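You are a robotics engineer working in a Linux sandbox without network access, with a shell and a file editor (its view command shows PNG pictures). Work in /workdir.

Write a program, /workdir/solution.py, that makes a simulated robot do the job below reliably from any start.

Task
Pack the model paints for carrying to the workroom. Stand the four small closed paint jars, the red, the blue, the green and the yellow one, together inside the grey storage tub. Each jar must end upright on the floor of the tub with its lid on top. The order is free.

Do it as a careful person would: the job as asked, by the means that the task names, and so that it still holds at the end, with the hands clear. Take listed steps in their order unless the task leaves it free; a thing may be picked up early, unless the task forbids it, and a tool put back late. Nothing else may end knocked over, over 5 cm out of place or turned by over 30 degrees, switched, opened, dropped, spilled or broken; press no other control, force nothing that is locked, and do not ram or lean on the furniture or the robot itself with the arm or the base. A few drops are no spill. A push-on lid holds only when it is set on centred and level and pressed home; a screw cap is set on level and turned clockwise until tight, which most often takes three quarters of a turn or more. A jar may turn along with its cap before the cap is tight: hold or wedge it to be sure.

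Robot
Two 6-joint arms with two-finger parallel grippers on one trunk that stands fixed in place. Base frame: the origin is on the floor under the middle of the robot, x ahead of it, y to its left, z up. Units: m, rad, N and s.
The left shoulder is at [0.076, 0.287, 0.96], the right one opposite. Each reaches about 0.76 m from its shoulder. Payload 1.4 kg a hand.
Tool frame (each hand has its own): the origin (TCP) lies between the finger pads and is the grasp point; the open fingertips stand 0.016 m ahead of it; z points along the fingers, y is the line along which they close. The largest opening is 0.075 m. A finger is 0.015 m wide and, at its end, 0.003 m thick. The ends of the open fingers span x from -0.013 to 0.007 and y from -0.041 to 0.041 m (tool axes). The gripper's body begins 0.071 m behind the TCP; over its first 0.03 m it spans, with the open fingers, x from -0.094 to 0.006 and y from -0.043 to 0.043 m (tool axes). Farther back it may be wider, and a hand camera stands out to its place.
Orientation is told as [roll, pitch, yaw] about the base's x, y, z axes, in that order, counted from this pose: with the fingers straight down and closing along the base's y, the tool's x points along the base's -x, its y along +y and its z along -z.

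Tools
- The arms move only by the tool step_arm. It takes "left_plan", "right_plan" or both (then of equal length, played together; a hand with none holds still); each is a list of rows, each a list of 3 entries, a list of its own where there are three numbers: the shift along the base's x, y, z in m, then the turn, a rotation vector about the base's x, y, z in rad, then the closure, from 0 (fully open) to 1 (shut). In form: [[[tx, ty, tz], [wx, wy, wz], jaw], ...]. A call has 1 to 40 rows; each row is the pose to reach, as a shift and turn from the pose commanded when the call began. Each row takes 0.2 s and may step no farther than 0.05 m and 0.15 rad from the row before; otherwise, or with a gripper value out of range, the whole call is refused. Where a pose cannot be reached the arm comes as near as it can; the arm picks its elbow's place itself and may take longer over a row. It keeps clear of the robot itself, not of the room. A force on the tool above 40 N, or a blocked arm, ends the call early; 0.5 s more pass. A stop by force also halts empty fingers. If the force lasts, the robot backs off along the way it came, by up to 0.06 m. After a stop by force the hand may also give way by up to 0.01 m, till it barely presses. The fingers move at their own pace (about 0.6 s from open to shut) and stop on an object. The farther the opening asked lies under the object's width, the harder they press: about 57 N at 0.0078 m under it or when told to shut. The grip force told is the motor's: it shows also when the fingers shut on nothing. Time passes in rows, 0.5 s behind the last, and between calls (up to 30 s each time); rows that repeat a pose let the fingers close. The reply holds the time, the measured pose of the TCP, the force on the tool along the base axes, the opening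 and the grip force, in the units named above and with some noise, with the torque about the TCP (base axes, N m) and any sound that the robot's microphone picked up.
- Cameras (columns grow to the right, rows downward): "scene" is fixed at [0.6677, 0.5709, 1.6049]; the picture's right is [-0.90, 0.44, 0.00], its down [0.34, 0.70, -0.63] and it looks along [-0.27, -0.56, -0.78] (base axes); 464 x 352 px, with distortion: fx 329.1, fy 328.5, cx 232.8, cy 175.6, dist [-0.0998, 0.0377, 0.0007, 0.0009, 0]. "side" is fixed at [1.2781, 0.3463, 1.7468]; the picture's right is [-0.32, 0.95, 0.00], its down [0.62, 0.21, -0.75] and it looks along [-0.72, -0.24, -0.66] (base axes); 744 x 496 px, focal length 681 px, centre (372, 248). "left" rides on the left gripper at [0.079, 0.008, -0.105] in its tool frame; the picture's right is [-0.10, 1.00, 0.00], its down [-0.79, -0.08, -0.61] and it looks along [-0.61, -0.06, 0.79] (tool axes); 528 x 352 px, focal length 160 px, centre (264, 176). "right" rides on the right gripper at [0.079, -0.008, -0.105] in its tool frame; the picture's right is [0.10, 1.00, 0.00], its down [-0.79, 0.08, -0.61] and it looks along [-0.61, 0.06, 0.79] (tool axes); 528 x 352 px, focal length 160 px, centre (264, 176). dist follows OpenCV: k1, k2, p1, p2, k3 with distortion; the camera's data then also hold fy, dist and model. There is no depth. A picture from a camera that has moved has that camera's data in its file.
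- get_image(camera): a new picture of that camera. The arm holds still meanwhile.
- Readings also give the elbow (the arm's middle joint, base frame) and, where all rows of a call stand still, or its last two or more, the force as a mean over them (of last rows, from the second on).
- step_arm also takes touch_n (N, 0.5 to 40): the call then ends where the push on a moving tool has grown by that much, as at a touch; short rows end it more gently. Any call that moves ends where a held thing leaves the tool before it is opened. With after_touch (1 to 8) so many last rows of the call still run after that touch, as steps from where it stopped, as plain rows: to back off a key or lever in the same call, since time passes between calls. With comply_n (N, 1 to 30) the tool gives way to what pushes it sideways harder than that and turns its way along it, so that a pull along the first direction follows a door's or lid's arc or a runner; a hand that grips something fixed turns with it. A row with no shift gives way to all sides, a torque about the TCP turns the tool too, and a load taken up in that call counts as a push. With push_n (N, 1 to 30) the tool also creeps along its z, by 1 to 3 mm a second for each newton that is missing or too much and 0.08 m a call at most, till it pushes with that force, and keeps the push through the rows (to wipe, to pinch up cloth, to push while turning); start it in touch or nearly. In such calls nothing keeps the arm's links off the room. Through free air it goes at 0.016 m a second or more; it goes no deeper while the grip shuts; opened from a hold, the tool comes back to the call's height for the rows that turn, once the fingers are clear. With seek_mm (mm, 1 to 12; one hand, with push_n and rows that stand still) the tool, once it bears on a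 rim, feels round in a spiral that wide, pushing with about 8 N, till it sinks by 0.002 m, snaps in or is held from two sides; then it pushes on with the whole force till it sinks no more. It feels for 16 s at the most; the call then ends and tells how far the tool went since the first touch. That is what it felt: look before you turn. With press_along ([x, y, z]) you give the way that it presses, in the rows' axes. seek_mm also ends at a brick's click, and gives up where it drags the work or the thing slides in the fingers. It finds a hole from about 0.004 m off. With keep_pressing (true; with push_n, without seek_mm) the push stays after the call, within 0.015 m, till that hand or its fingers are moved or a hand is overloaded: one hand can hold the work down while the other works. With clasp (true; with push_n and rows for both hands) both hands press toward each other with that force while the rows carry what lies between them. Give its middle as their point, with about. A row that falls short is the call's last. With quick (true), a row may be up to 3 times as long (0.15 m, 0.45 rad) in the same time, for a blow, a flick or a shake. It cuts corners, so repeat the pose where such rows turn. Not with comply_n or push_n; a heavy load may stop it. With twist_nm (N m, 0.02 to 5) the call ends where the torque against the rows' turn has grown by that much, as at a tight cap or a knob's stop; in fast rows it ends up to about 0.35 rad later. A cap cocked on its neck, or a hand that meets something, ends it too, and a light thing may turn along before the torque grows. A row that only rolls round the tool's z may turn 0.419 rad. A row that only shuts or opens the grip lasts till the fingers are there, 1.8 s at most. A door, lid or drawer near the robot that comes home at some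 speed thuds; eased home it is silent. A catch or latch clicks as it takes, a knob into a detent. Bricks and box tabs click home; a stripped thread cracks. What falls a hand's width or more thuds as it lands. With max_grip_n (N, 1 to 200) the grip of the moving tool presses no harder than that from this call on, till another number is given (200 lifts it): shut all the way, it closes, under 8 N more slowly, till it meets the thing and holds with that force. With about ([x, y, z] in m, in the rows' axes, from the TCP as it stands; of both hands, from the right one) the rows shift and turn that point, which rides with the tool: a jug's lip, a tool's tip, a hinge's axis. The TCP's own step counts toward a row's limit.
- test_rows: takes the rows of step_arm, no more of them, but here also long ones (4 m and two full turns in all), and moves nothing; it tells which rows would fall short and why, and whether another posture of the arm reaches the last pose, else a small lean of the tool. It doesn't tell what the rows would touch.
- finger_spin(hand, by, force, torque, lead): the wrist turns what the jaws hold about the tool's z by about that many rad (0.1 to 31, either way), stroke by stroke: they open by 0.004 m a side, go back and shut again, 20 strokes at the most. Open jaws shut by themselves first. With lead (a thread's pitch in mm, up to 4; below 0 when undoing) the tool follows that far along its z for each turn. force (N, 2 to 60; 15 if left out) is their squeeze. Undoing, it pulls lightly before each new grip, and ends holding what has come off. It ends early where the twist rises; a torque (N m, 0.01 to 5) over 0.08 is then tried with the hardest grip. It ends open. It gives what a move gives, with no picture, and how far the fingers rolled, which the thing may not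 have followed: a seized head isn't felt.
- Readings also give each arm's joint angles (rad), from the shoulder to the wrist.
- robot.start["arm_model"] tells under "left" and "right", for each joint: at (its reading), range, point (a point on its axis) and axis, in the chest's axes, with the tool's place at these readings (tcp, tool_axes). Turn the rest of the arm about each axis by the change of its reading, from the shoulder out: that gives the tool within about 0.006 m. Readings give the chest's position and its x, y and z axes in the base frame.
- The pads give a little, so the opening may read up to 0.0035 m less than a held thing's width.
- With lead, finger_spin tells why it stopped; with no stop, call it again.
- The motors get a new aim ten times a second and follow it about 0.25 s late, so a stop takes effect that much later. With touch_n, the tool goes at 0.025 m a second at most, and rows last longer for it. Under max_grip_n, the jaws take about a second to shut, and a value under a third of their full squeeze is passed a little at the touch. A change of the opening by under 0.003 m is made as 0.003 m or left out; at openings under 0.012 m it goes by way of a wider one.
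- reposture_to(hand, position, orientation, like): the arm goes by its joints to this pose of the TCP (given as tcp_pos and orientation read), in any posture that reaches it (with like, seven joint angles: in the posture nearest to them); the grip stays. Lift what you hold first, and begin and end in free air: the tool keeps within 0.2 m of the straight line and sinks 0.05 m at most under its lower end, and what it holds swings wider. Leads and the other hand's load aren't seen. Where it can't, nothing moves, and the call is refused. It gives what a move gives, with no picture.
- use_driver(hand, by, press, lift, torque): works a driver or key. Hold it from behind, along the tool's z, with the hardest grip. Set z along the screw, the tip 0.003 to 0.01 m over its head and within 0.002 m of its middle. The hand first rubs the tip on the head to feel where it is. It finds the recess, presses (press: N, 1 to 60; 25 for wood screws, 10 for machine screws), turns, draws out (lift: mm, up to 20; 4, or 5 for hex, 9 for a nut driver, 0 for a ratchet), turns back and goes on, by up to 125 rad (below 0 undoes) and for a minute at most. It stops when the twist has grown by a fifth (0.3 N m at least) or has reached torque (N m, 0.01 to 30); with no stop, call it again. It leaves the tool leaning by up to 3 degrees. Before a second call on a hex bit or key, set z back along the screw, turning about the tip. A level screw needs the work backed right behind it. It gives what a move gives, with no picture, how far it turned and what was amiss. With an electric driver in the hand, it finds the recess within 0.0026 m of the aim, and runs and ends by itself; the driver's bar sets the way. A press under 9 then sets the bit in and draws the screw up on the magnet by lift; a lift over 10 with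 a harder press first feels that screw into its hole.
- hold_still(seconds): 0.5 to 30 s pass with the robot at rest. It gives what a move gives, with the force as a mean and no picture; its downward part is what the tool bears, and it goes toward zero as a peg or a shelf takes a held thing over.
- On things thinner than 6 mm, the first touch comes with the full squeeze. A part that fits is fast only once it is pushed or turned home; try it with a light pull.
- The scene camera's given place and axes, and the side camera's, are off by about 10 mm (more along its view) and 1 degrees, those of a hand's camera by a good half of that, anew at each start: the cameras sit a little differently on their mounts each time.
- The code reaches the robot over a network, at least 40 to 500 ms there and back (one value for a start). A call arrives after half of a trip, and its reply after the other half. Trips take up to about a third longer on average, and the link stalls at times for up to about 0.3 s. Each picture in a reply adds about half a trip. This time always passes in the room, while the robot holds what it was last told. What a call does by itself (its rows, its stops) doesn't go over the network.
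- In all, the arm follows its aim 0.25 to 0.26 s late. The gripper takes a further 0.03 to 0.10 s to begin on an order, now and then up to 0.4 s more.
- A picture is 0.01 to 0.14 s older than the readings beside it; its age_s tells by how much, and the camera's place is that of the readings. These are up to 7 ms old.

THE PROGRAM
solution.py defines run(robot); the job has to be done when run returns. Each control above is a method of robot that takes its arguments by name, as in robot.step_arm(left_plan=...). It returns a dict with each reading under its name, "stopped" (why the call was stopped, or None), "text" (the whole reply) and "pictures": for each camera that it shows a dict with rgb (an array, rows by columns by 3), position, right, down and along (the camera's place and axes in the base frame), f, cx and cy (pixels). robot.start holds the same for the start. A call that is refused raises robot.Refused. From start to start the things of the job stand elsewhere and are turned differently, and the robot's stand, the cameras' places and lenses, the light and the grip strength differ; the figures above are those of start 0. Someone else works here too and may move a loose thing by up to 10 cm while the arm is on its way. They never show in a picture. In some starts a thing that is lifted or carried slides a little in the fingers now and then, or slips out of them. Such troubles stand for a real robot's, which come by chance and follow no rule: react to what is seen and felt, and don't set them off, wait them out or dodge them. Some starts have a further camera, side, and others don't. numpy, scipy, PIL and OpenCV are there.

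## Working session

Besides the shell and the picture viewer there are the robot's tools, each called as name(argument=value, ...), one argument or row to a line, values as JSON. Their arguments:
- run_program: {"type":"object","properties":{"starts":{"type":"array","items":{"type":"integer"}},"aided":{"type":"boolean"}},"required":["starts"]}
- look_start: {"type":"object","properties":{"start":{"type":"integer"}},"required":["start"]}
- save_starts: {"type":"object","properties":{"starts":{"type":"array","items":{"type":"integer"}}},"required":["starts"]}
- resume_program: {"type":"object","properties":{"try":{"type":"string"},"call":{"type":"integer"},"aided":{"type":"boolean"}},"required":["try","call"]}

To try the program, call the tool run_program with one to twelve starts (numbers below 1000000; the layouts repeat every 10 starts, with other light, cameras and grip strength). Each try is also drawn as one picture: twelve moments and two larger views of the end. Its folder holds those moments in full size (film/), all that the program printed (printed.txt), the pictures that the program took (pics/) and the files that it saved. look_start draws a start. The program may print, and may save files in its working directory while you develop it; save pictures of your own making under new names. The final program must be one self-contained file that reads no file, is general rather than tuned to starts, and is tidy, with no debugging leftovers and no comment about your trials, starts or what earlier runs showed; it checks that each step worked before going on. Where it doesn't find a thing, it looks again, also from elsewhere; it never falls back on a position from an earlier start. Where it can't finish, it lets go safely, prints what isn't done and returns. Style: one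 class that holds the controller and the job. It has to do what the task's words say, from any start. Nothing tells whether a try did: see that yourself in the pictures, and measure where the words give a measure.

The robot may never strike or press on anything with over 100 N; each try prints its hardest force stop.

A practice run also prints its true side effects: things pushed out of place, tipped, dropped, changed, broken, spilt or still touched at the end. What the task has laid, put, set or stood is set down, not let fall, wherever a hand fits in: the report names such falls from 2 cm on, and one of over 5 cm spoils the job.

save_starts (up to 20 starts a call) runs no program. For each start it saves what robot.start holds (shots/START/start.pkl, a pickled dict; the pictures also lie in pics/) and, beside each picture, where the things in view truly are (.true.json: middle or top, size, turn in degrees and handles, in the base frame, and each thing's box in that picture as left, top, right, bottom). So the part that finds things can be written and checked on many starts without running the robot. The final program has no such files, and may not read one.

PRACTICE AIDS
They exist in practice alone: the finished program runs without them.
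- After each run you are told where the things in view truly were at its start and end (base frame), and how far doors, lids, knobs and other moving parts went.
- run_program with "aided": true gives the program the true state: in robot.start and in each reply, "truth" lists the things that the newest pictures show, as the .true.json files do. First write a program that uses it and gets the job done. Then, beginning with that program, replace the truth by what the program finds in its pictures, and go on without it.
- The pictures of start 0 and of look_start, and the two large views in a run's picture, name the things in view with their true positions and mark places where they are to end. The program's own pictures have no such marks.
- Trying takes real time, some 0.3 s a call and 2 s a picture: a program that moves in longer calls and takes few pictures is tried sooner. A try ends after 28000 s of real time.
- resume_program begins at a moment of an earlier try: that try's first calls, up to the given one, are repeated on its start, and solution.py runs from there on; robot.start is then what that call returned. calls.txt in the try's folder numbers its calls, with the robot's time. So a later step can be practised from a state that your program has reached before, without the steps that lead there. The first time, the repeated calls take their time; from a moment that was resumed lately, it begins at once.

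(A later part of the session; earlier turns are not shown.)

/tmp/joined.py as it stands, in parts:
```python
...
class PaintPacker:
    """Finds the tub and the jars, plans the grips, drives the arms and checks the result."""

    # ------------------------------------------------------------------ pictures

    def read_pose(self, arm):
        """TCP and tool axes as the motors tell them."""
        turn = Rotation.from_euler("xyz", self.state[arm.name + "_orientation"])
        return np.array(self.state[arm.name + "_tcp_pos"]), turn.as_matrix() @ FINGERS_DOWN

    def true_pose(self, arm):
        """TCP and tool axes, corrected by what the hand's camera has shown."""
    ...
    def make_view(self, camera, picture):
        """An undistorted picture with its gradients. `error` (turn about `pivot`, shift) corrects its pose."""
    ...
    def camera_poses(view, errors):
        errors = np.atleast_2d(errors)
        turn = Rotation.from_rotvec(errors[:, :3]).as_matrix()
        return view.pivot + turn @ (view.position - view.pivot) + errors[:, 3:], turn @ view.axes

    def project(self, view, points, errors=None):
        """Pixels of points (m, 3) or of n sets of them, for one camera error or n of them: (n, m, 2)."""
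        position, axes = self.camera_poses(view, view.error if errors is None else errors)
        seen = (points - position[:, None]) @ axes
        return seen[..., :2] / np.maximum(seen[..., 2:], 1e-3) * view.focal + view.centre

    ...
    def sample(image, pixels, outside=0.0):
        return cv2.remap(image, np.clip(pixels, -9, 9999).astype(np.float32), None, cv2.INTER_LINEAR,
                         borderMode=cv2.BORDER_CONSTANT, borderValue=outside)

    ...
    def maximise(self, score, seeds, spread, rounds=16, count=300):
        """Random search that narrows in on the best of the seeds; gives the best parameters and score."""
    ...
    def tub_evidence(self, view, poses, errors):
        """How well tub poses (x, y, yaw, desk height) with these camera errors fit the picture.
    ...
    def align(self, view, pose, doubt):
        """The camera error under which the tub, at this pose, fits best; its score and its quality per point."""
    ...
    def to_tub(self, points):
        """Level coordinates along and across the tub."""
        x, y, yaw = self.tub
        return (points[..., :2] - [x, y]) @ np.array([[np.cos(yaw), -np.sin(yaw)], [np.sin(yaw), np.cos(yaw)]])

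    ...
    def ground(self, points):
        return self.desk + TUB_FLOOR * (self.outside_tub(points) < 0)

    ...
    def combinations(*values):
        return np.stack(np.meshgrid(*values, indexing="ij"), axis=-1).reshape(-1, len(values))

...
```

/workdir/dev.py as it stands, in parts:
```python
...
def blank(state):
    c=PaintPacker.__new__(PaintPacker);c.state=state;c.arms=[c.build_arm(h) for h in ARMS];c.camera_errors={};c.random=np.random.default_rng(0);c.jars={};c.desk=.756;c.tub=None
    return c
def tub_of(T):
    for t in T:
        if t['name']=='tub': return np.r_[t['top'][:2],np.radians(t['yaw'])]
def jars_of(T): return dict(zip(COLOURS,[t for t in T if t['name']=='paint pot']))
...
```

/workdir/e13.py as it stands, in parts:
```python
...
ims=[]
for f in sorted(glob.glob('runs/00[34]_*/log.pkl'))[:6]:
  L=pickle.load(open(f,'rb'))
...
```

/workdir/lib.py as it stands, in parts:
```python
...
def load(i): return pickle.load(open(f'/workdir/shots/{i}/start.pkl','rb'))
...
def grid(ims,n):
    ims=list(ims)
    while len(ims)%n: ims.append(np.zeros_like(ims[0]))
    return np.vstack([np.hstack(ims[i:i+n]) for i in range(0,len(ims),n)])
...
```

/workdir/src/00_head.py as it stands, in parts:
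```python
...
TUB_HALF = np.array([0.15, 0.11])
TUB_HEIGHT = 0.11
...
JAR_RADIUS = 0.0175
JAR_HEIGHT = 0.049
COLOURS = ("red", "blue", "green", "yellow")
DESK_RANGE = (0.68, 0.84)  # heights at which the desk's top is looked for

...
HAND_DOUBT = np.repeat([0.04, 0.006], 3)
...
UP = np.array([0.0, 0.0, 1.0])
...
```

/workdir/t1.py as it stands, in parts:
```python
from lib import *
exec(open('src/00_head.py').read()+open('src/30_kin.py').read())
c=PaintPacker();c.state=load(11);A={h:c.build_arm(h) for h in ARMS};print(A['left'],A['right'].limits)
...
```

View /workdir/view/z.png

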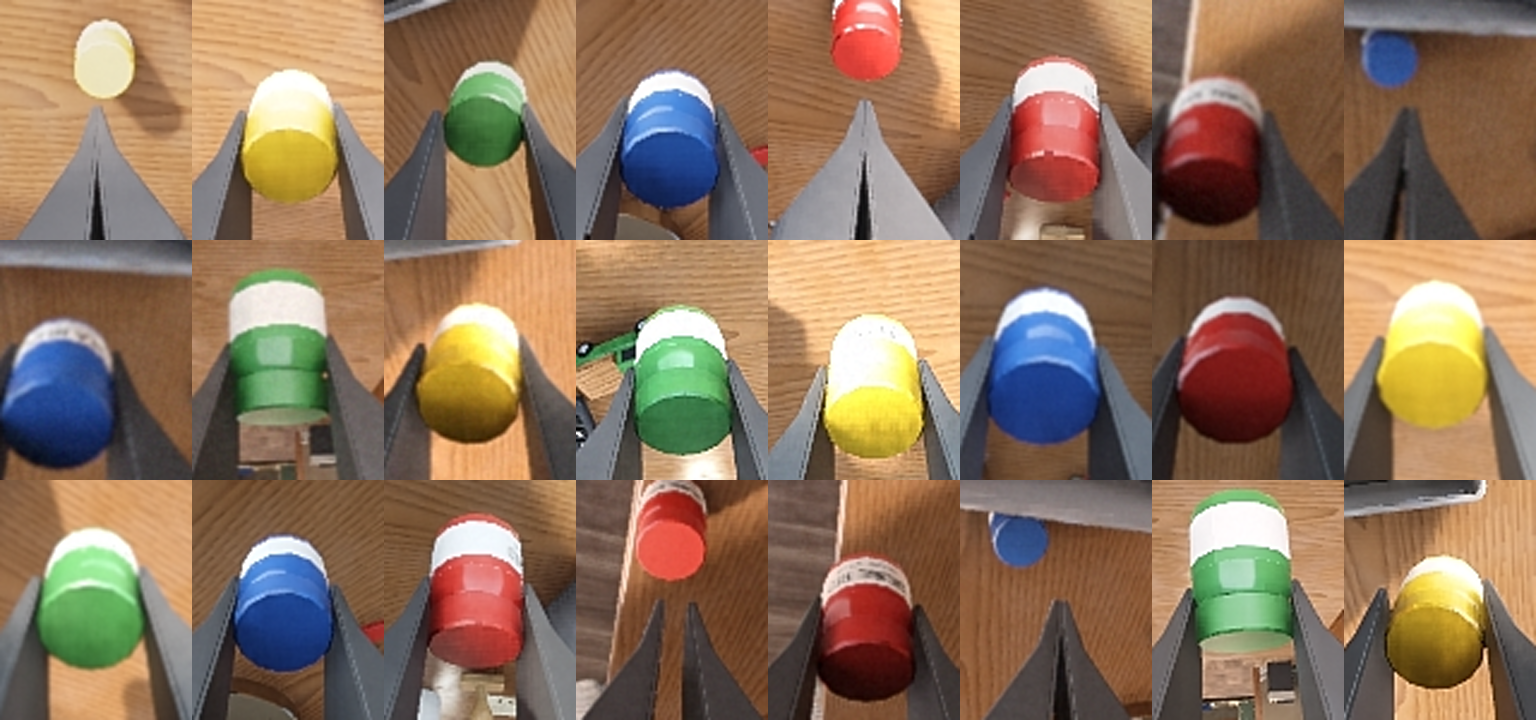

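```bash
cd /workdir && python - <<'E'
s=open('src/00_head.py').read()
s=s.replace('''COLOURS = ("red", "blue", "green", "yellow")
''','''CAP_RADIUS = 0.0162
CAP_HEIGHT = 0.012
LABEL_BAND = (0.006, 0.025)  # heights of the white label over the foot of a jar
COLOURS = {  # hues (degrees) and least saturation of each paint
    "red": (-25, 11, 0.28), "blue": (190, 245, 0.38), "green": (75, 170, 0.18), "yellow": (39, 75, 0.17)}
''')
open('src/00_head.py','w').write(s)
E
cat > src/25_jar.py <<'E'

    # ------------------------------------------------------------------ seeing the jars

    @staticmethod
    def tint(view, colour):
        """From -1 to +1: how much each pixel looks like one of the paints or like the "white" of a label."""
        if colour not in view.tints:
            smooth = cv2.GaussianBlur(view.rgb.astype(np.float32) / 255, (0, 0), 0.6)
            hue, saturation, value = cv2.split(cv2.cvtColor(smooth, cv2.COLOR_RGB2HSV))
            hue, saturation = (hue + 60) % 360 - 60, saturation * value / (value + 0.02)
            for name, (low, high, least) in COLOURS.items():
                if name == "yellow":  # pale wood comes nearer to yellow than dark wood does
                    low = low + 23 * (0.5 - saturation)
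                within = np.minimum(np.minimum(hue - low, high - hue) / 4, (saturation - least) / 0.08)
                view.tints[name] = np.clip(within, -1, 1)
            view.tints["white"] = np.clip((0.22 - saturation) / 0.1, -1, 1)
        return view.tints[colour]

    def wall_depth(self, origin, rays):
        """How far each ray goes before it meets a wall of the tub."""
        start = self.to_tub(origin)
        heading = self.to_tub(origin + rays) - start + 1e-9
        crossings = np.sort([(side * TUB_HALF - start) / heading for side in (-1, 1)], axis=0)
        depths = np.stack([crossings[0].max(axis=-1), crossings[1].min(axis=-1)])
        met = (depths[0] < depths[1]) & (depths > 0) & (origin[2] + depths * rays[:, 2] < self.desk + TUB_HEIGHT + 0.003)
        return np.where(met, depths, np.inf).min(axis=0)

    @staticmethod
    def render_jar(origin, rays, centres, axes, blur):
        """For many jar poses, from 0 to 1: which rays meet the jar's paint, and which its label."""
        offset = (origin - centres + axes * JAR_HEIGHT / 2).astype(np.float32)
        rays, axes = rays.astype(np.float32), axes.astype(np.float32)
        level, climb = (offset * axes).sum(axis=1, keepdims=True), axes @ rays.T
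        steep = np.clip(climb ** 2, 1e-5, 1 - 1e-5)
        depth = (level * climb - offset @ rays.T) / (1 - steep)
        nearest = level + depth * climb
        aside = np.maximum((offset ** 2).sum(axis=1, keepdims=True) - level ** 2 - (1 - steep) * depth ** 2, 1e-9)

        def soft(distance):
            return np.clip(0.5 + distance / np.float32(blur), 0, 1)

        def cylinder(low, high, radius):
            beyond = (np.clip(nearest, low, high) - nearest) ** 2 * (1 - steep) / steep
            radial = np.sqrt(aside + beyond)
            return soft((radius - radial) * radial / np.sqrt(aside + beyond / steep))

        whole = np.maximum(cylinder(0, JAR_HEIGHT - CAP_HEIGHT, JAR_RADIUS), cylinder(0, JAR_HEIGHT, CAP_RADIUS))
        entry = nearest - climb * np.sqrt(np.maximum(JAR_RADIUS ** 2 - aside, 0) / (1 - steep))
        label = whole * soft(np.minimum(entry - LABEL_BAND[0], LABEL_BAND[1] - entry) * np.sqrt(1 - steep))
        return whole - label, label

    def cut_patch(self, view, colour, centre):
        """Samples the picture round a place where a jar may be."""
        origin = self.camera_poses(view, view.error)[0][0]
        distance = np.linalg.norm(centre - origin)
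        across = np.linalg.svd((centre - origin)[None])[2][1:]
        steps = np.linspace(-0.042, 0.042, 49)
        flat = self.combinations(steps, steps)
        pixels = self.project(view, centre + flat[np.hypot(*flat.T) < steps[-1]] @ across)
        rays = self.rays(view, pixels[0])[1]
        covered = [self.sample(view.hidden, pixels, 1.0)[0], self.wall_depth(origin, rays) < distance]
        covered += [self.sample(self.tint(view, other), pixels)[0] for other in COLOURS if other != colour]
        paint = self.sample(self.tint(view, colour), pixels)[0]
        shown = np.where(paint > 0, 1, 1 - np.max(covered, axis=0)).astype(np.float32)
        edges = np.sqrt(sum((self.sample(gradient, pixels)[0] ** 2).sum(axis=1) for gradient in view.gradient))
        return SimpleNamespace(origin=origin, rays=rays, shown=shown, paint=shown * paint, pixels=pixels[0],
                               white=shown * self.sample(self.tint(view, "white"), pixels)[0],
                               edges=shown * edges / (edges + 8), blur=max(0.003, 2 * distance / view.focal[0]))

    def fit_jar(self, view, colour, centre, axes, doubt, sway=0.0):
        """The pose near `centre` and near one of the `axes` in which a jar fits the picture best.

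        `doubt` (m, along x, y and z) and `sway` (rad) tell how far it may be from them.
        """
        patch, axes = self.cut_patch(view, colour, centre), np.atleast_2d(axes)

        def render(poses):
            directions = poses[:, 3:] / np.linalg.norm(poses[:, 3:], axis=1, keepdims=True)
            return self.render_jar(patch.origin, patch.rays, poses[:, :3], directions, patch.blur) + (directions,)

        def score(poses):
            paint, label, directions = render(poses)
            whole = paint + label
            outline = np.maximum(paint * (1 - paint), whole * (1 - whole))
            stray = (((poses[:, :3] - centre) / doubt) ** 2).sum(axis=1) / 2
            stray += (1 - (directions @ axes.T).max(axis=1)) / (sway + 0.001) ** 2
            return paint @ patch.paint + KW * label @ patch.white + KE * outline @ patch.edges - KP * stray

        spread = np.r_[np.minimum(doubt, 0.006) * np.ones(3), [sway] * 3]
        seeds = np.c_[np.tile(centre, (240, 1)), np.resize(axes, (240, 3))] + self.random.normal(size=(240, 6)) * spread
        pose, value = self.maximise(score, seeds, spread / 2, rounds=12, count=80)
        paint, label, axis = (part[0] for part in render(pose[None]))
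        found, expected = patch.paint > 0, paint * patch.shown
        return SimpleNamespace(
            colour=colour, centre=pose[:3], axis=axis, value=value, shown=expected.sum() / (paint.sum() + 1),
            match=(expected @ found) / (np.maximum(expected, found).sum() + 10),
            label=(label @ patch.white) / (label @ patch.shown + 20))
E
cat > e14.py <<'E'
# re-anchor all hand pictures (also close ones) with the true tub and cache light-weight records
from dev import *
from multiprocessing import Pool
def go(f):
    L=pickle.load(open(f,'rb'));cal=pickle.load(open(f.replace('log','cal'),'rb'));c=blank(load(cal['n']));E=[]
    for a,m in zip(c.arms,cal['mount']):a.mount=m
    for (tag,cam,o,st),(e,q) in zip(L,cal['E']):
        c.state=st;v=c.make_view(cam,o['pictures'][cam]);pose=np.r_[tub_of(o['truth']),.756];v.error=e
        if q is None: e,val,q=c.align(v,pose,HAND_DOUBT*.5)
        E.append((e,q,c.tub_evidence(v,pose[None],e[None])[1][0]))
    cal['E2']=E;pickle.dump(cal,open(f.replace('log','cal'),'wb'))
with Pool(2) as p:p.map(go,sorted(glob.glob('runs/00[34]_*/log.pkl')))
E
export OMP_NUM_THREADS=1 OPENBLAS_NUM_THREADS=1; time python e14.py
cat >> dev.py <<'E'
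def records(f,kinds):
    L=pickle.load(open(f,'rb'));cal=pickle.load(open(f.replace('log','cal'),'rb'));c=blank(load(cal['n']))
    for a,m in zip(c.arms,cal['mount']):a.mount=m
    for (tag,cam,o,st),(e,q,n) in zip(L,cal['E2']):
        if tag.split(':')[0] not in kinds: continue
        c.state=st;v=c.make_view(cam,o['pictures'][cam]);v.error=e;v.q=q;v.n=n;c.tub=tub_of(o['truth']);c.n=cal['n']
        yield c,tag,v,jars_of(o['truth'])
LOGS=sorted(glob.glob('/workdir/runs/00[34]_*/log.pkl'))
def jar_tile(c,v,j,text='',size=160):
    u=c.project(v,j.centre[None])[0,0];o=c.camera_poses(v,v.error);r=max(10,.045*v.focal[0]/((j.centre-o[0][0])@o[1][0,:,2]))
    g=np.stack(np.meshgrid(np.linspace(-r,r,size),np.linspace(-r,r,size)),-1)+u
    im=cv2.remap(v.rgb[:,:,::-1].copy(),g.astype(np.float32),None,cv2.INTER_CUBIC);org,rays=c.rays(v,g.reshape(-1,2))
    for m in c.render_jar(org,rays,j.centre[None],j.axis[None],1e-4):
        cs,_=cv2.findContours((m.reshape(size,size)>.5).astype(np.uint8),cv2.RETR_LIST,cv2.CHAIN_APPROX_NONE)
        for k in cs:
            for p in k[::3,0]: im[p[1],p[0]]=(255,0,255)
    for i,t in enumerate(text.split('\n')): cv2.putText(im,t,(2,11+12*i),0,.4,(0,0,0),3);cv2.putText(im,t,(2,11+12*i),0,.4,(255,255,255),1)
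    return im
KW,KE,KP=[float(x) for x in os.environ.get('K','.5,4,2').split(',')]
E
cat > e15.py <<'E'
from dev import *
from multiprocessing import Pool
def go(f):
    R=[]
    for c,tag,v,J in records(f,('hover','near','down')):
        k,col=tag.split(':');P=np.array(J[col]['centre'])+[0,0,.0005];t=time.time()
        j=c.fit_jar(v,col,P+c.random.normal(size=3)*.003,UP,.02);t=time.time()-t
        o=c.camera_poses(v,v.error)[0][0];d=(P-o)/np.linalg.norm(P-o);e=j.centre-P
        R.append((k,col,v.q,v.n,e@d*1000,np.linalg.norm(e-d*(e@d))*1000,j.match,j.shown,j.label,t,jar_tile(c,v,j,'%d %s q%.2f\n%.1f m%.2f s%.2f'%(c.n,k,v.q,e@d*1000,j.match,j.shown))))
    return R
with Pool(2) as p:R=sum(p.map(go,LOGS),[])
for k in('hover','near','down'):
  for col in COLOURS:
    X=np.array([r[2:10] for r in R if r[0]==k and r[1]==col and r[2]>.55 and r[3]>30 and r[7]>.9])
    print(k,col,len(X),'depth %.1f +- %.1f lat %.1f match %.2f min %.2f label %.2f t %.2f'%(np.median(X[:,2]),X[:,2].std(),X[:,3].mean(),X[:,4].mean(),X[:,4].min(),X[:,6].mean(),X[:,7].mean()))
cv2.imwrite('view/z.png',grid([r[-1] for r in R if r[0]=='near'][:50],10))
E
time python e15.py
```

```text
hover red 4 depth -1.5 +- 7.0 lat 3.3 match 0.84 min 0.80 label 0.42 t 0.06
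hover blue 5 depth -2.2 +- 6.4 lat 5.2 match 0.82 min 0.73 label 0.18 t 0.06
hover green 3 depth -9.5 +- 4.6 lat 4.3 match 0.88 min 0.85 label 0.59 t 0.07
hover yellow 4 depth -3.7 +- 24.0 lat 7.5 match 0.68 min 0.22 label 0.31 t 0.07
near red 3 depth -0.4 +- 1.4 lat 1.5 match 0.81 min 0.79 label 0.52 t 0.06
near blue 4 depth -3.1 +- 0.5 lat 7.5 match 0.85 min 0.80 label 0.26 t 0.06
near green 1 depth -10.6 +- 0.0 lat 4.5 match 0.90 min 0.90 label 0.54 t 0.07
near yellow 3 depth -1.4 +- 2.6 lat 3.5 match 0.77 min 0.69 label 0.49 t 0.06
real	0m58.030s
user	1m49.623s
sys	0m1.398s
Traceback (most recent call last):
  File "/workdir/e15.py", line 15, in <module>
    print(k,col,len(X),'depth %.1f +- %.1f lat %.1f match %.2f min %.2f label %.2f t %.2f'%(np.median(X[:,2]),X[:,2].std(),X[:,3].mean(),X[:,4].mean(),X[:,4].min(),X[:,6].mean(),X[:,7].mean()))
                                                                                                      ~^^^^^
IndexError: too many indices for array: array is 1-dimensional, but 2 were indexed

real	0m7.418s
user	0m11.895s
sys	0m1.412s
```

View /workdir/view/z.png

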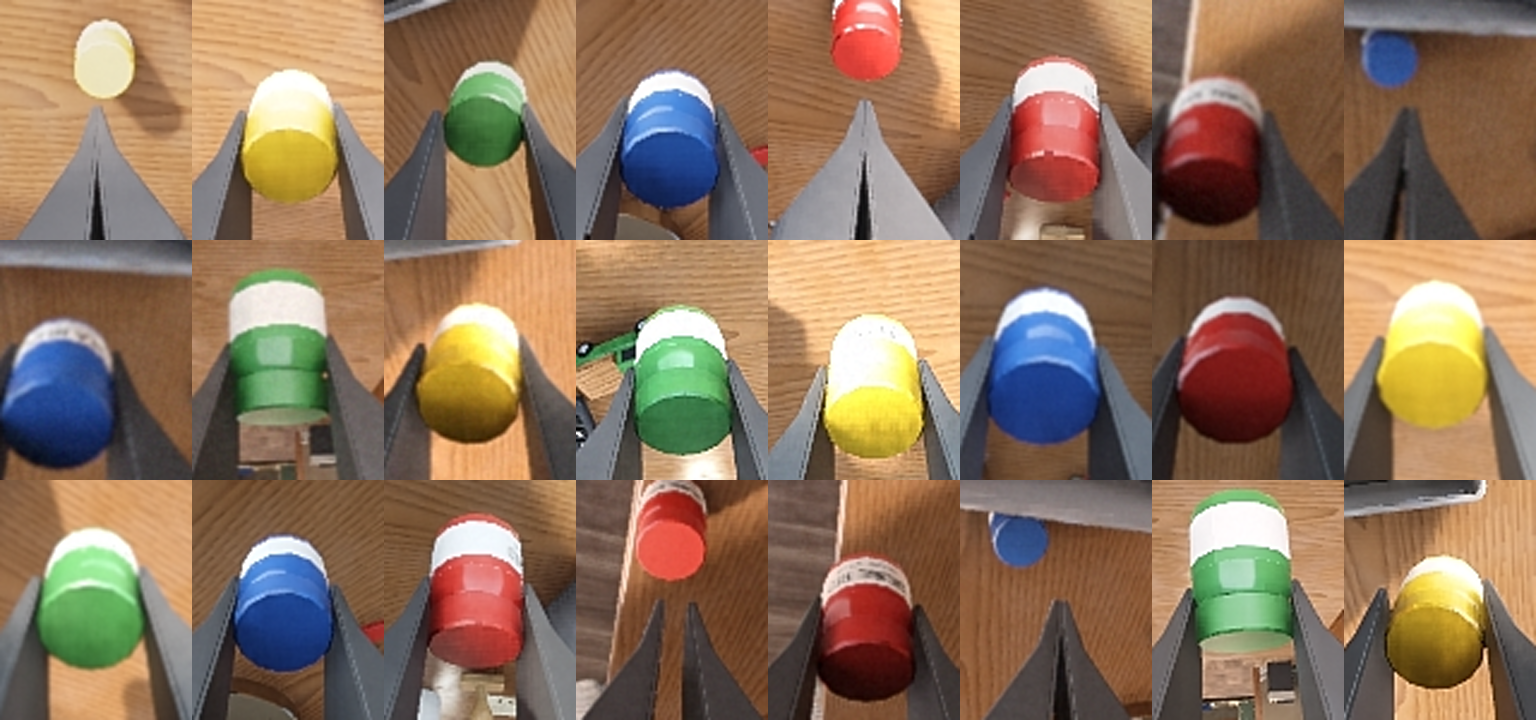

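```bash
cd /workdir && export OMP_NUM_THREADS=1 OPENBLAS_NUM_THREADS=1; cat > e15.py <<'E'
from dev import *
from multiprocessing import Pool
def go(f):
    R=[]
    for c,tag,v,J in records(f,('above','hover','near','down')):
        k,col=tag.split(':');P=np.array(J[col]['centre'])+[0,0,.0005];t=time.time()
        if k=='above': E=v.error
        v.error=E
        j=c.fit_jar(v,col,P,UP,.02);j=c.fit_jar(v,col,j.centre,UP,.02);t=time.time()-t
        o=c.camera_poses(v,v.error)[0][0];d=(P-o)/np.linalg.norm(P-o);e=j.centre-P
        R.append((k,col,v.q,v.n,e@d*1000,np.linalg.norm(e-d*(e@d))*1000,j.match,j.shown,j.label,t,e*1000,c.n,v.name,jar_tile(c,v,j,'%d %s\n%.1f m%.2f s%.2f'%(c.n,k,e@d*1000,j.match,j.shown))))
    return R
with Pool(2) as p:R=sum(p.map(go,LOGS),[])
for k in('hover','near','down'):
  for col in COLOURS:
    X=np.array([r[2:10] for r in R if r[0]==k and r[1]==col and r[7]>.9])
    print(k,col,len(X),'depth %.1f +- %.1f lat %.1f match %.2f min %.2f label %.2f t %.2f'%(np.median(X[:,2]),X[:,2].std(),X[:,3].mean(),X[:,4].mean(),X[:,4].min(),X[:,6].mean(),X[:,7].mean()))
if len(sys.argv)>1:
  for i,r in enumerate(R):
    if r[0]=='down' and r[11]<5: print(r[11],r[12][0],r[1][0],' '.join('%s'%q[10].round().astype(int) if q[7]>.8 else '-' for q in R[i-3:i+1]))
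cv2.imwrite('view/z.png',grid([r[-1] for r in R if r[0]=='near'][:50],10))
E
time python e15.py 1
```

```text
hover red 15 depth -4.8 +- 4.4 lat 3.0 match 0.86 min 0.81 label 0.33 t 0.12
hover blue 14 depth -3.0 +- 3.5 lat 2.9 match 0.84 min 0.72 label 0.39 t 0.12
hover green 12 depth -2.2 +- 4.4 lat 2.9 match 0.87 min 0.84 label 0.52 t 0.12
hover yellow 10 depth -3.2 +- 19.6 lat 4.9 match 0.67 min 0.18 label 0.40 t 0.12
near red 14 depth -4.4 +- 4.2 lat 3.4 match 0.85 min 0.79 label 0.33 t 0.12
near blue 13 depth -2.2 +- 3.6 lat 2.4 match 0.84 min 0.68 label 0.45 t 0.12
near green 12 depth -1.3 +- 4.6 lat 2.8 match 0.87 min 0.83 label 0.52 t 0.12
near yellow 10 depth -4.0 +- 5.5 lat 3.9 match 0.77 min 0.66 label 0.43 t 0.13
down red 14 depth -2.1 +- 4.2 lat 3.4 match 0.84 min 0.79 label 0.37 t 0.12
down blue 12 depth -2.0 +- 8.0 lat 2.9 match 0.82 min 0.50 label 0.49 t 0.12
down green 12 depth -0.7 +- 4.7 lat 2.7 match 0.85 min 0.67 label 0.54 t 0.12
down yellow 10 depth -4.1 +- 4.3 lat 3.6 match 0.75 min 0.66 label 0.48 t 0.12
0 l y [ 3  4 -8] [0 4 1] [-1  4  3] [-1  3  4]
0 l y [ 5  3 -2] [4 3 3] [3 2 4] [2 1 4]
0 l g [-2  1 -2] [-2  0  2] [-2  0 -1] [-2  0 -1]
0 r b [-4 -2  6] [-5 -2  6] [-4 -3  6] [-4 -4  6]
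0 r r [ 0 -1  3] [-1 -1  0] [-1  0 -1] [ 0  1 -2]
0 r r [-1 -1  4] [-1  0  2] [-1 -1  0] [ 0  0 -1]
4 r r [-1  2  5] [0 1 5] [0 0 4] [ 0 -1  2]
4 r b [1 0 0] [2 0 0] [1 0 2] [3 0 0]
4 r b [  0  -3 -14] - - -
4 l g [1 5 2] [1 5 2] [1 5 2] [4 5 1]
4 l y [ 5  1 -1] - - -
1 l g [1 0 3] [1 0 2] [1 0 2] [1 0 1]
1 l y [2 3 3] [ 22   8 -52] [2 2 2] [2 2 2]
1 r b [ 2 -1  4] [ 2 -1  3] [ 2 -1  2] [ 2 -1  2]
1 r r [-6  4 15] [-4  2 11] [-3  0  7] [-2 -2  6]
2 r r [ 2 -2  8] [ 4 -2  4] [ 4 -2  3] [ 4 -2  3]
2 r b [-5  0 -1] [-5  0  0] [-4  1 -1] [-3  0 -1]
2 l g [-6  3 10] [-8  3 10] [-8  2  9] [-8  1  8]
2 l y [4 9 0] [ 4  8 -1] [ 4  8 -1] [4 6 0]
3 l y [-5  4 18] [-5  4 11] [-5  3 10] [-4  3  8]
3 l g [-5  2  3] [-5  2  1] [-3  2  0] [-3  2  1]
3 r r [-11  -2  15] [-9 -4 10] [-8 -5  7] [-8 -5  6]
3 r b [-4  4  2] [-4  1  1] [-3  0 -1] [-3 -2 -2]
3 r b [-5  4  5] [-3  2  4] [-3  1  2] [-2  0  1]
real	0m16.585s
user	0m27.464s
sys	0m3.107s
```

View /workdir/view/z.png

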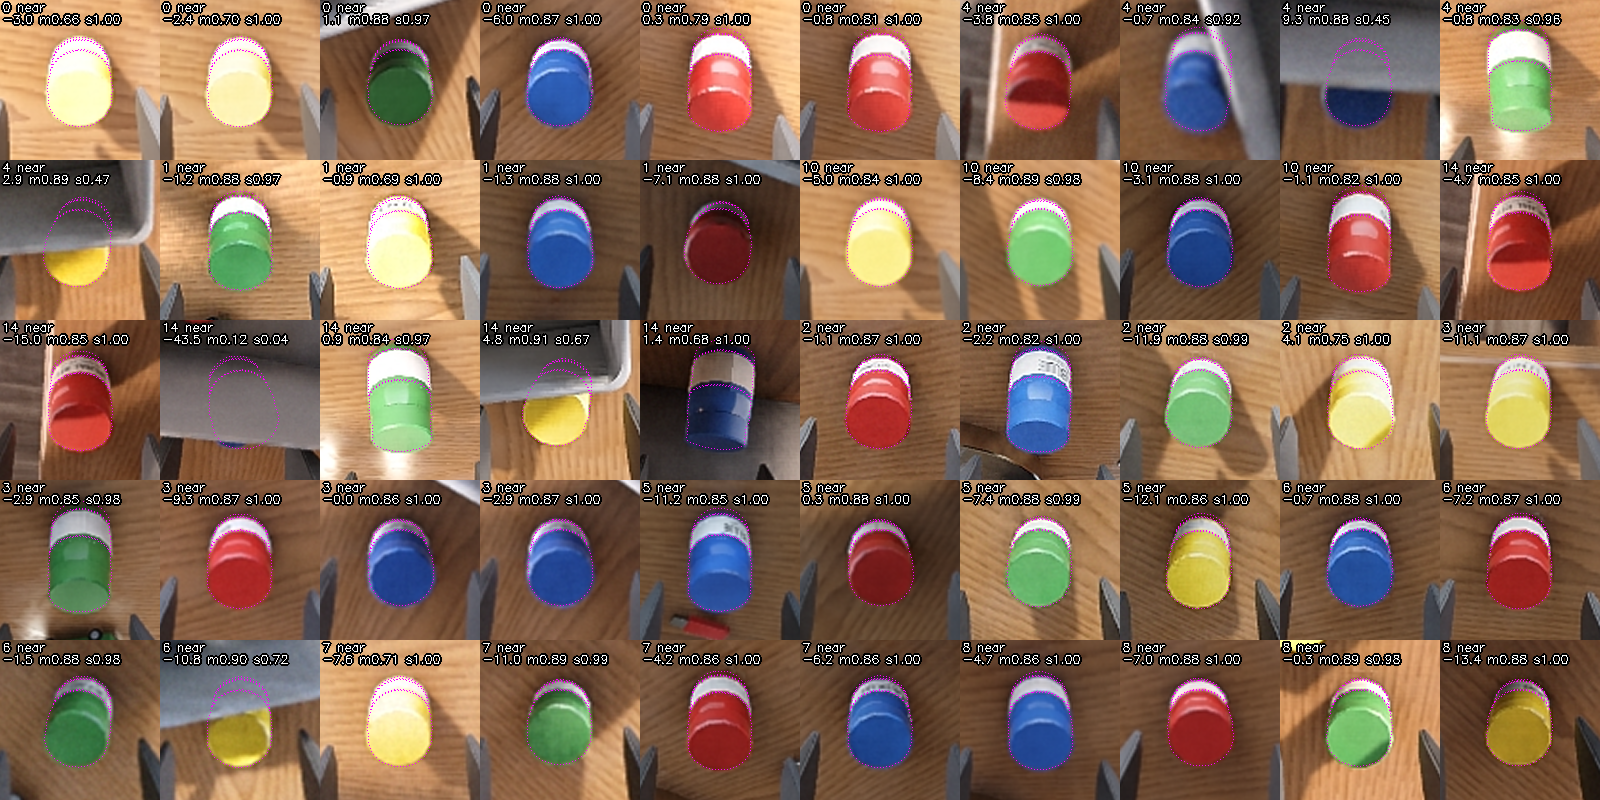

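```bash
cd /workdir && export OMP_NUM_THREADS=1 OPENBLAS_NUM_THREADS=1; cat > e16.py <<'E'
from dev import *
from multiprocessing import Pool
def go(f):
    R=[]
    for c,tag,v,J in records(f,('survey','above','hover','up','final')):
      for col in COLOURS:
        P=np.array(J[col]['centre']);o,a=c.camera_poses(v,v.error)
        if (P-o[0])@a[0,:,2]<.08 or v.q<.5: continue
        u=c.project(v,P[None])[0,0]
        if not(10<u[0]<v.rgb.shape[1]-10 and 10<u[1]<v.rgb.shape[0]-10): continue
        j=c.fit_jar(v,col,P,UP,.005)
        if j.shown<.7: continue
        R.append((j.match,col,v.arm is not None,jar_tile(c,v,j,'%d %s %s %s\nm%.2f s%.2f l%.2f'%(c.n,tag[:5],v.name,col,j.match,j.shown,j.label))))
    return R
with Pool(2) as p:R=sum(p.map(go,LOGS),[])
R.sort(key=lambda r:r[0])
for col in COLOURS: print(col,[np.percentile([r[0] for r in R if r[1]==col and r[2]==h],[2,10,25,50]) for h in(True,False)])
cv2.imwrite('view/z.png',grid([r[-1] for r in R if r[2]][:30]+[r[-1] for r in R if not r[2]][:20],10))
E
time python e16.py 1
```

```text
red [array([0.6914, 0.7423, 0.7925, 0.839 ]), array([0.2794, 0.4777, 0.6478, 0.7295])]
blue [array([0.6673, 0.713 , 0.756 , 0.8262]), array([0.2254, 0.5629, 0.7079, 0.765 ])]
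green [array([0.6785, 0.7354, 0.7847, 0.8232]), array([0.6634, 0.7383, 0.7643, 0.7862])]
yellow [array([0.2115, 0.5307, 0.6961, 0.7783]), array([0.405 , 0.6821, 0.7227, 0.7447])]
real	0m26.822s
user	0m47.448s
sys	0m2.868s
```

View /workdir/view/z.png

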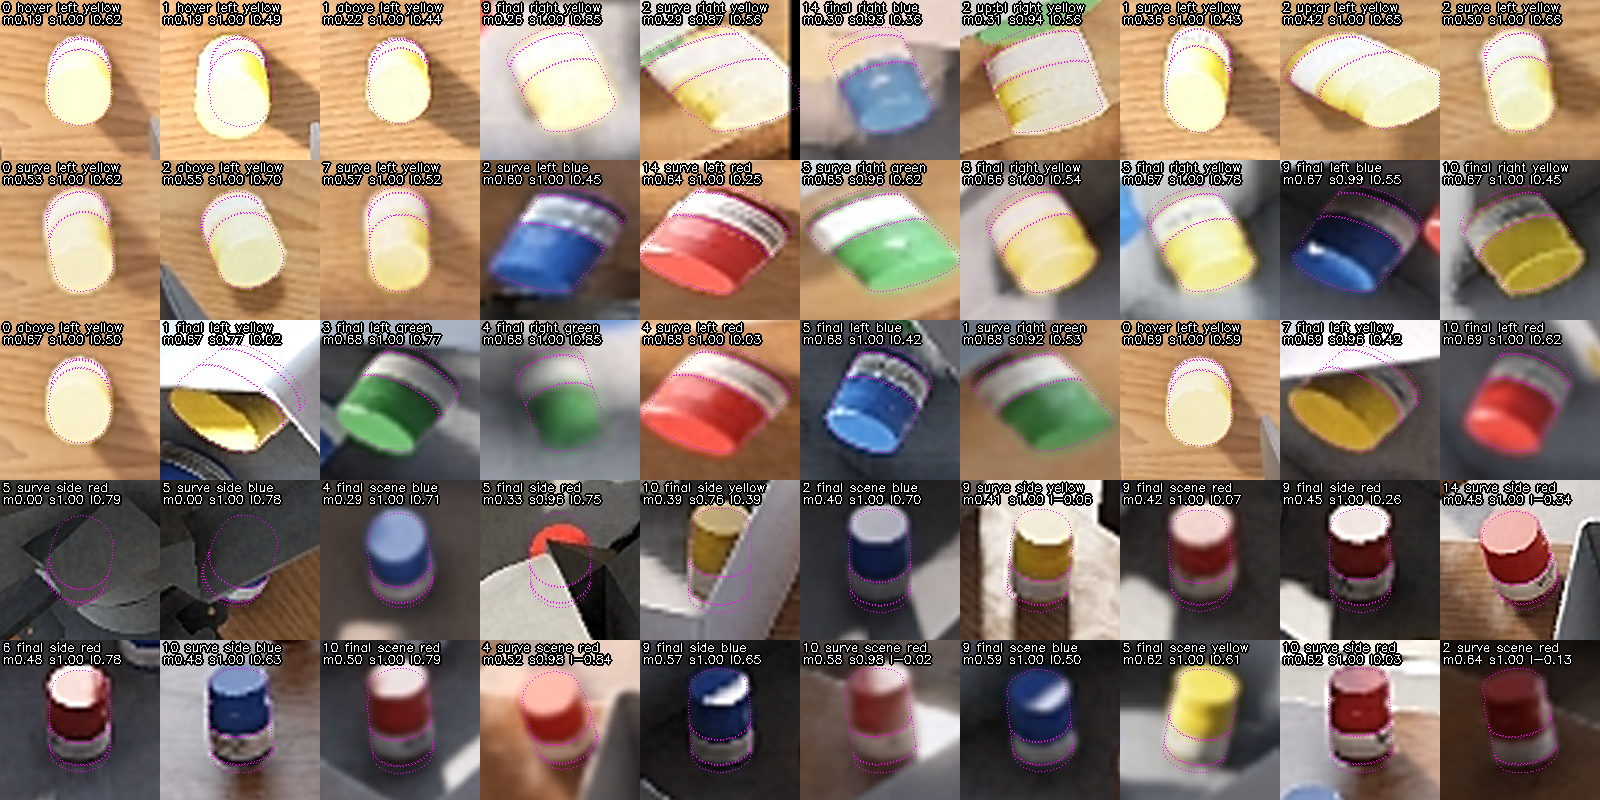

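```bash
cd /workdir && export OMP_NUM_THREADS=1 OPENBLAS_NUM_THREADS=1; cat > e17.py <<'E'
from dev import *
from multiprocessing import Pool
def go(f):
    H=np.zeros((3,100,120))
    for c,tag,v,J in records(f,('survey','above','hover','up','final')):
      hsv=cv2.cvtColor(cv2.GaussianBlur(v.rgb.astype(np.float32)/255,(0,0),.6),cv2.COLOR_RGB2HSV)
      for col in COLOURS:
        P=np.array(J[col]['centre']);o,a=c.camera_poses(v,v.error)
        if (P-o[0])@a[0,:,2]<.08 or v.q<.5: continue
        u=c.project(v,P[None])[0,0]
        if not(40<u[0]<v.rgb.shape[1]-40 and 40<u[1]<v.rgb.shape[0]-40): continue
        j=c.fit_jar(v,col,P,UP,.005)
        if j.shown<.7: continue
        p=c.cut_patch(v,col,j.centre);pa,la=[m[0] for m in c.render_jar(p.origin,p.rays,j.centre[None],UP[None],p.blur*2)]
        uv=np.clip(p.pixels.round().astype(int),0,[v.rgb.shape[1]-1,v.rgb.shape[0]-1]);X=hsv[uv[:,1],uv[:,0]]
        for k,m in enumerate((pa+la==0,la==1,(pa==1)&(col=='yellow'))):
            x=X[m&(X[:,2]>.65)&(X[:,0]<120)];np.add.at(H[k],(np.clip((x[:,1]*200).astype(int),0,99),x[:,0].astype(int)),1)
    return H
with Pool(2) as p:H=sum(p.map(go,LOGS))
ims=[]
for h in H:
    im=cv2.resize(cv2.applyColorMap((np.clip(np.log10(h+1)/3,0,1)*255).astype(np.uint8),cv2.COLORMAP_INFERNO),None,fx=4,fy=4,interpolation=0)
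    for k in range(0,120,10): cv2.putText(im,str(k),(k*4,396),0,.4,(255,255,255));cv2.line(im,(k*4,0),(k*4,400),(70,70,70))
    for s in range(0,100,20): cv2.line(im,(0,s*4),(1500,s*4),(70,70,70))
    ims.append(im)
cv2.imwrite('view/z.png',np.hstack(ims))
E
time python e17.py 1
```

```text
real	0m24.380s
user	0m43.080s
sys	0m3.368s
```

View /workdir/view/z.png

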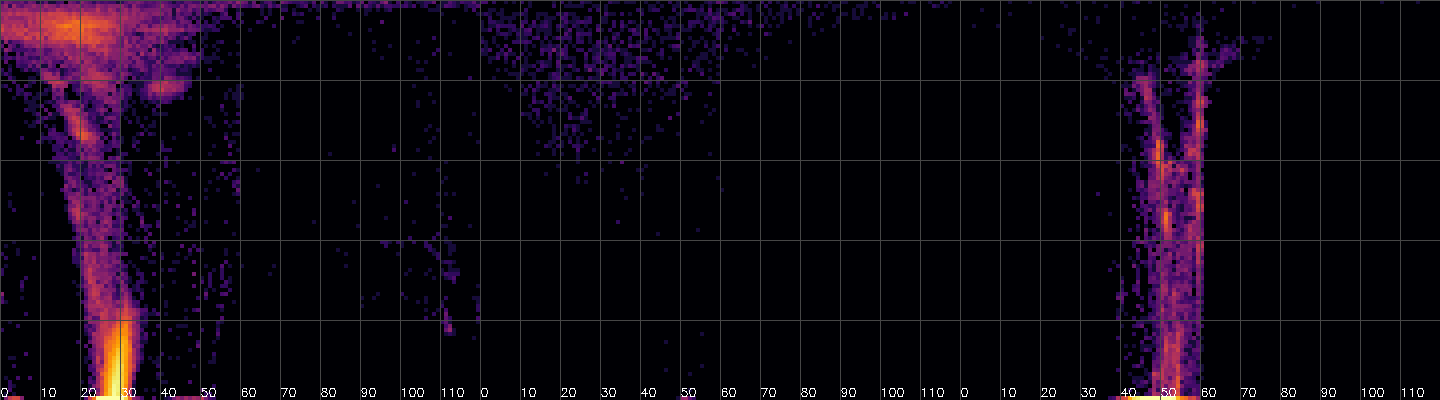

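```bash
cd /workdir && export OMP_NUM_THREADS=1 OPENBLAS_NUM_THREADS=1; python - <<'E'
s=open('src/25_jar.py').read()
s=s.replace('''                if name == "yellow":  # pale wood comes nearer to yellow than dark wood does
                    low = low + 23 * (0.5 - saturation)
                within = np.minimum(np.minimum(hue - low, high - hue) / 4, (saturation - least) / 0.08)
''','''                if name == "yellow":  # it lies close to the hue of wood, and sunlight bleaches it
                    low = np.interp(saturation, [0.07, 0.15, 0.5, 0.85], low + np.array([13, 2, 0, -8]))
                    least = np.interp(value, [0.55, 0.85], [least, 0.06])
                within = np.minimum(np.minimum(hue - low, high - hue) / 4, 4 * (saturation / least - 1))
''').replace('np.clip(within, -1, 1)','np.clip(within, -1, 1).astype(np.float32)')
a=s.index('        edges = np.sqrt(');b=s.index('    def fit_jar')
s=s[:a]+'''        white = self.sample(self.tint(view, "white"), pixels)[0]
        pale = self.sample(view.rgb, pixels)[0].min(axis=1)
        glare = (paint < 0) & (pale > 1.3 * np.median(pale) + 20)
        edges = np.sqrt(sum((self.sample(gradient, pixels)[0] ** 2).sum(axis=1) for gradient in view.gradient))
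        return SimpleNamespace(
            origin=origin, rays=rays, shown=shown, white=shown * white, edges=shown * edges / (edges + 8),
            paint=shown * np.where(glare, 0.4 * paint, paint), blur=max(0.003, 2 * distance / view.focal[0]))

'''+s[b:]
a=s.index('        found, expected =')
s=s[:a]+'''        found = patch.paint > 0
        return SimpleNamespace(
            colour=colour, centre=pose[:3], axis=axis, value=value, shown=paint @ patch.shown / (paint.sum() + 1),
            match=paint @ found / (found.sum() - paint @ np.minimum(patch.paint, 0) + 20),
            label=label @ patch.white / (label @ patch.shown + 20))

    def paint_patches(self, view, colour):
        """Directions from the camera to the patches of one paint that could be a jar on the desk."""
        _, _, stats, middles = cv2.connectedComponentsWithStats((self.tint(view, colour) > 0).astype(np.uint8))
        origin, rays = self.rays(view, middles[1:])
        depth = (self.desk + 0.035 - origin[2]) / np.minimum(rays[:, 2], -0.05)
        slant = rays @ self.camera_poses(view, view.error)[1][0, :, 2]
        area = stats[1:, cv2.CC_STAT_AREA] * (depth / view.focal[0]) ** 2 * slant ** 3 / (2 * JAR_RADIUS) ** 2
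        places = (origin + depth[:, None] * rays)[:, :2]
        likely = ((places > WORK_AREA[0]) & (places < WORK_AREA[1])).all(axis=1) & (area > 0.1) & (area < 2.5)
        return origin, rays[likely][np.argsort(-area[likely])[:6]]

    def sight_jars(self, view, colour):
        """All that looks like this jar at rest in one picture: standing, lying or on its lid."""
        origin, rays = self.paint_patches(view, colour)
        headings = np.linspace(0, 2 * np.pi, 40, endpoint=False)
        level = np.c_[np.cos(headings), np.sin(headings), np.zeros(40)]
        sightings = []
        for ray in rays:
            fits = []
            for axes, middle, paint, sway in ((UP, JAR_HEIGHT / 2, 0.037, 0.0), (level, JAR_RADIUS, JAR_RADIUS, 0.08),
                                              (-UP, JAR_HEIGHT / 2, 0.037, 0.0)):
                place = origin + ray * (self.desk + paint - origin[2]) / ray[2]
                centre = np.r_[place[:2], self.ground(place) + middle]
                fits.append(self.fit_jar(view, colour, centre, axes, np.array([0.015, 0.015, 0.004]), sway))
            sightings.append(fits)
        return sightings
'''
open('src/25_jar.py','w').write(s)
s=open('src/00_head.py').read()
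s=s.replace('''DESK_RANGE =''','''WORK_AREA = np.array([[0.22, -0.62], [0.8, 0.62]])  # corners of the part of the desk that is searched
DESK_RANGE =''')
open('src/00_head.py','w').write(s)
E
cat > e18.py <<'E'
from dev import *
from multiprocessing import Pool
def go(f):
    R=[]
    for c,tag,v,J in records(f,('survey','above','up','final')):
      for col in COLOURS:
        if tag[0]=='a' and tag[6:]!=col: continue
        P=np.array(J[col]['centre'])
        for F in c.sight_jars(v,col):
            j=F[0];d=np.linalg.norm((j.centre-P)[:2]);b=max(F,key=lambda f:f.value)
            R.append((d,j.match,j.shown,j.label,j.value,max(F[1].value,F[2].value),b.match,v.arm is not None,jar_tile(c,v,b,'%d %s %s %s\nm%.2f s%.2f l%.2f\n%d %d %d d%d'%(c.n,tag[:5],v.name,col,b.match,b.shown,b.label,F[0].value,F[1].value,F[2].value,d*1000))))
    return R
with Pool(2) as p:R=sum(p.map(go,LOGS),[])
T=[r for r in R if r[0]<.03];F=[r for r in R if r[0]>=.03];X=np.array([r[:8] for r in T],float)
print(len(T),len(F),'err',np.percentile(X[:,0],[50,90,99])*1000,'match',np.percentile(X[:,1],[1,5,25,50]),'margin',np.percentile(X[:,4]-X[:,5],[1,5,10,25,50]))
F.sort(key=lambda r:-r[6]);T.sort(key=lambda r:r[4]-r[5])
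cv2.imwrite('view/z.png',grid([r[-1] for r in F][:20]+[r[-1] for r in T][:30],10))
E
time python e18.py 1
```

```text
548 525 err [ 3.7309 10.3906 21.1316] match [0.5075 0.6281 0.7438 0.7971] margin [-117.5866  -90.9203  -72.0568  -30.8364    6.9434]
real	1m28.009s
user	2m38.974s
sys	0m6.940s
```

View /workdir/view/z.png

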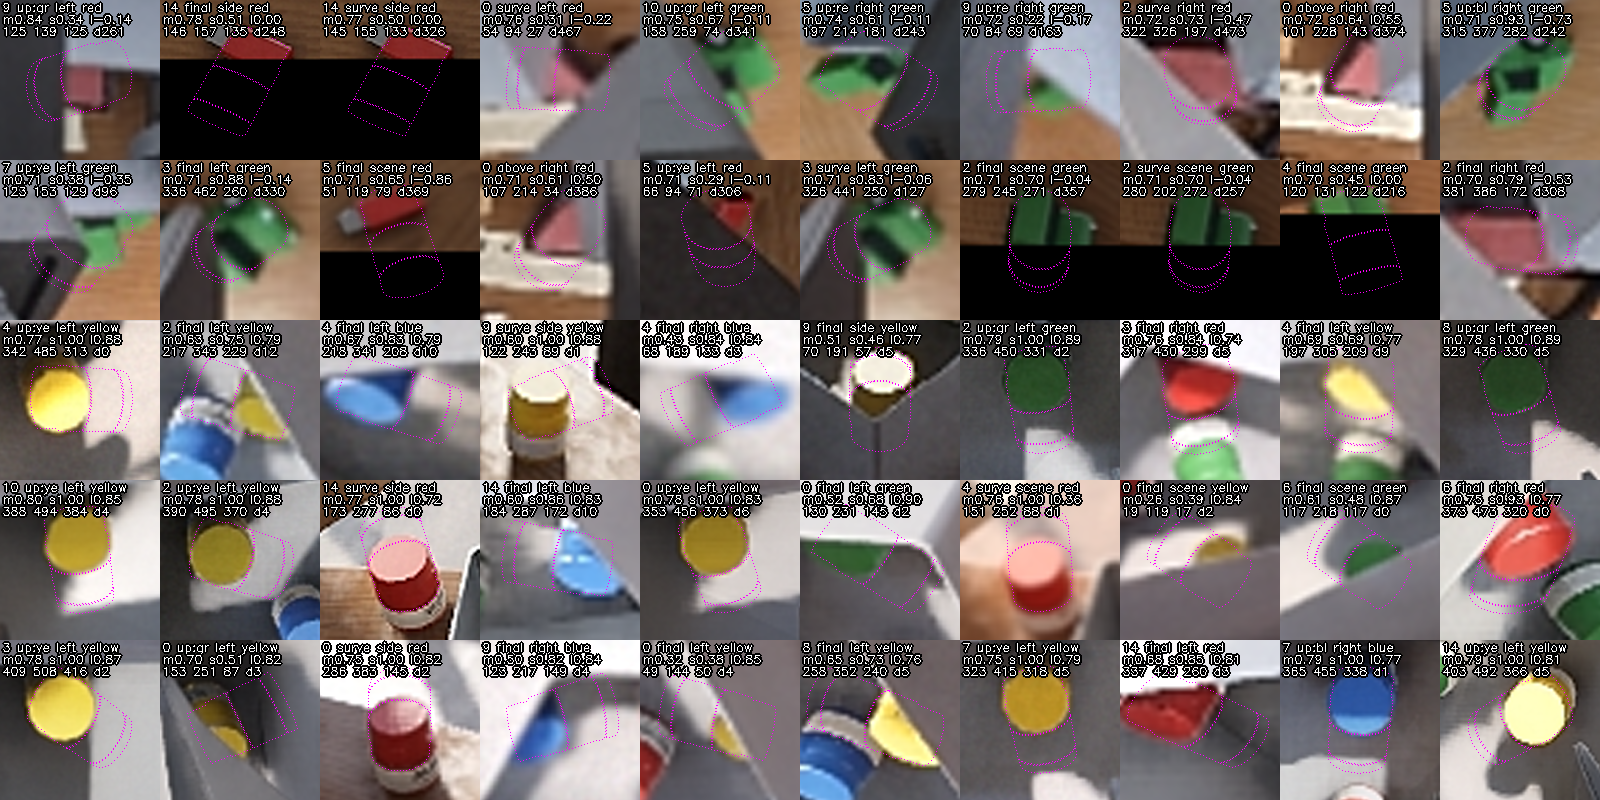

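```bash
cd /workdir && export OMP_NUM_THREADS=1 OPENBLAS_NUM_THREADS=1; python - <<'E'
s=open('src/25_jar.py').read()
s=s.replace('''        pale = self.sample''','''        white = np.minimum(white, np.interp(shown @ (white > 0) / (shown.sum() + 1), [0.17, 0.3], [1, 0]))
        pale = self.sample''').replace('edges=shown * edges / (edges + 8)','edges=shown * (edges / (edges + 8) - 0.25)')
open('src/25_jar.py','w').write(s)
E
sed -i 's/F.sort(key=lambda r:-r\[6\])/F.sort(key=lambda r:-(r[1]-.4+.15*r[3])*r[2]);Q=lambda S:[(r[1]-.4+.15*r[3])*r[2] for r in S];print(np.percentile(Q(T),[5,10,25,50]),np.percentile(Q(F),[90,95,99,100]))/' e18.py; time python e18.py 1
```

```text
549 524 err [ 3.1661  8.2677 19.5938] match [0.5027 0.6228 0.7417 0.7958] margin [-59.0712 -38.4282 -27.4329  -9.1544  11.6507]
[0.0952 0.1668 0.2717 0.3688] [0.0737 0.1103 0.1817 0.2352]
real	1m30.044s
user	2m50.289s
sys	0m5.984s
```

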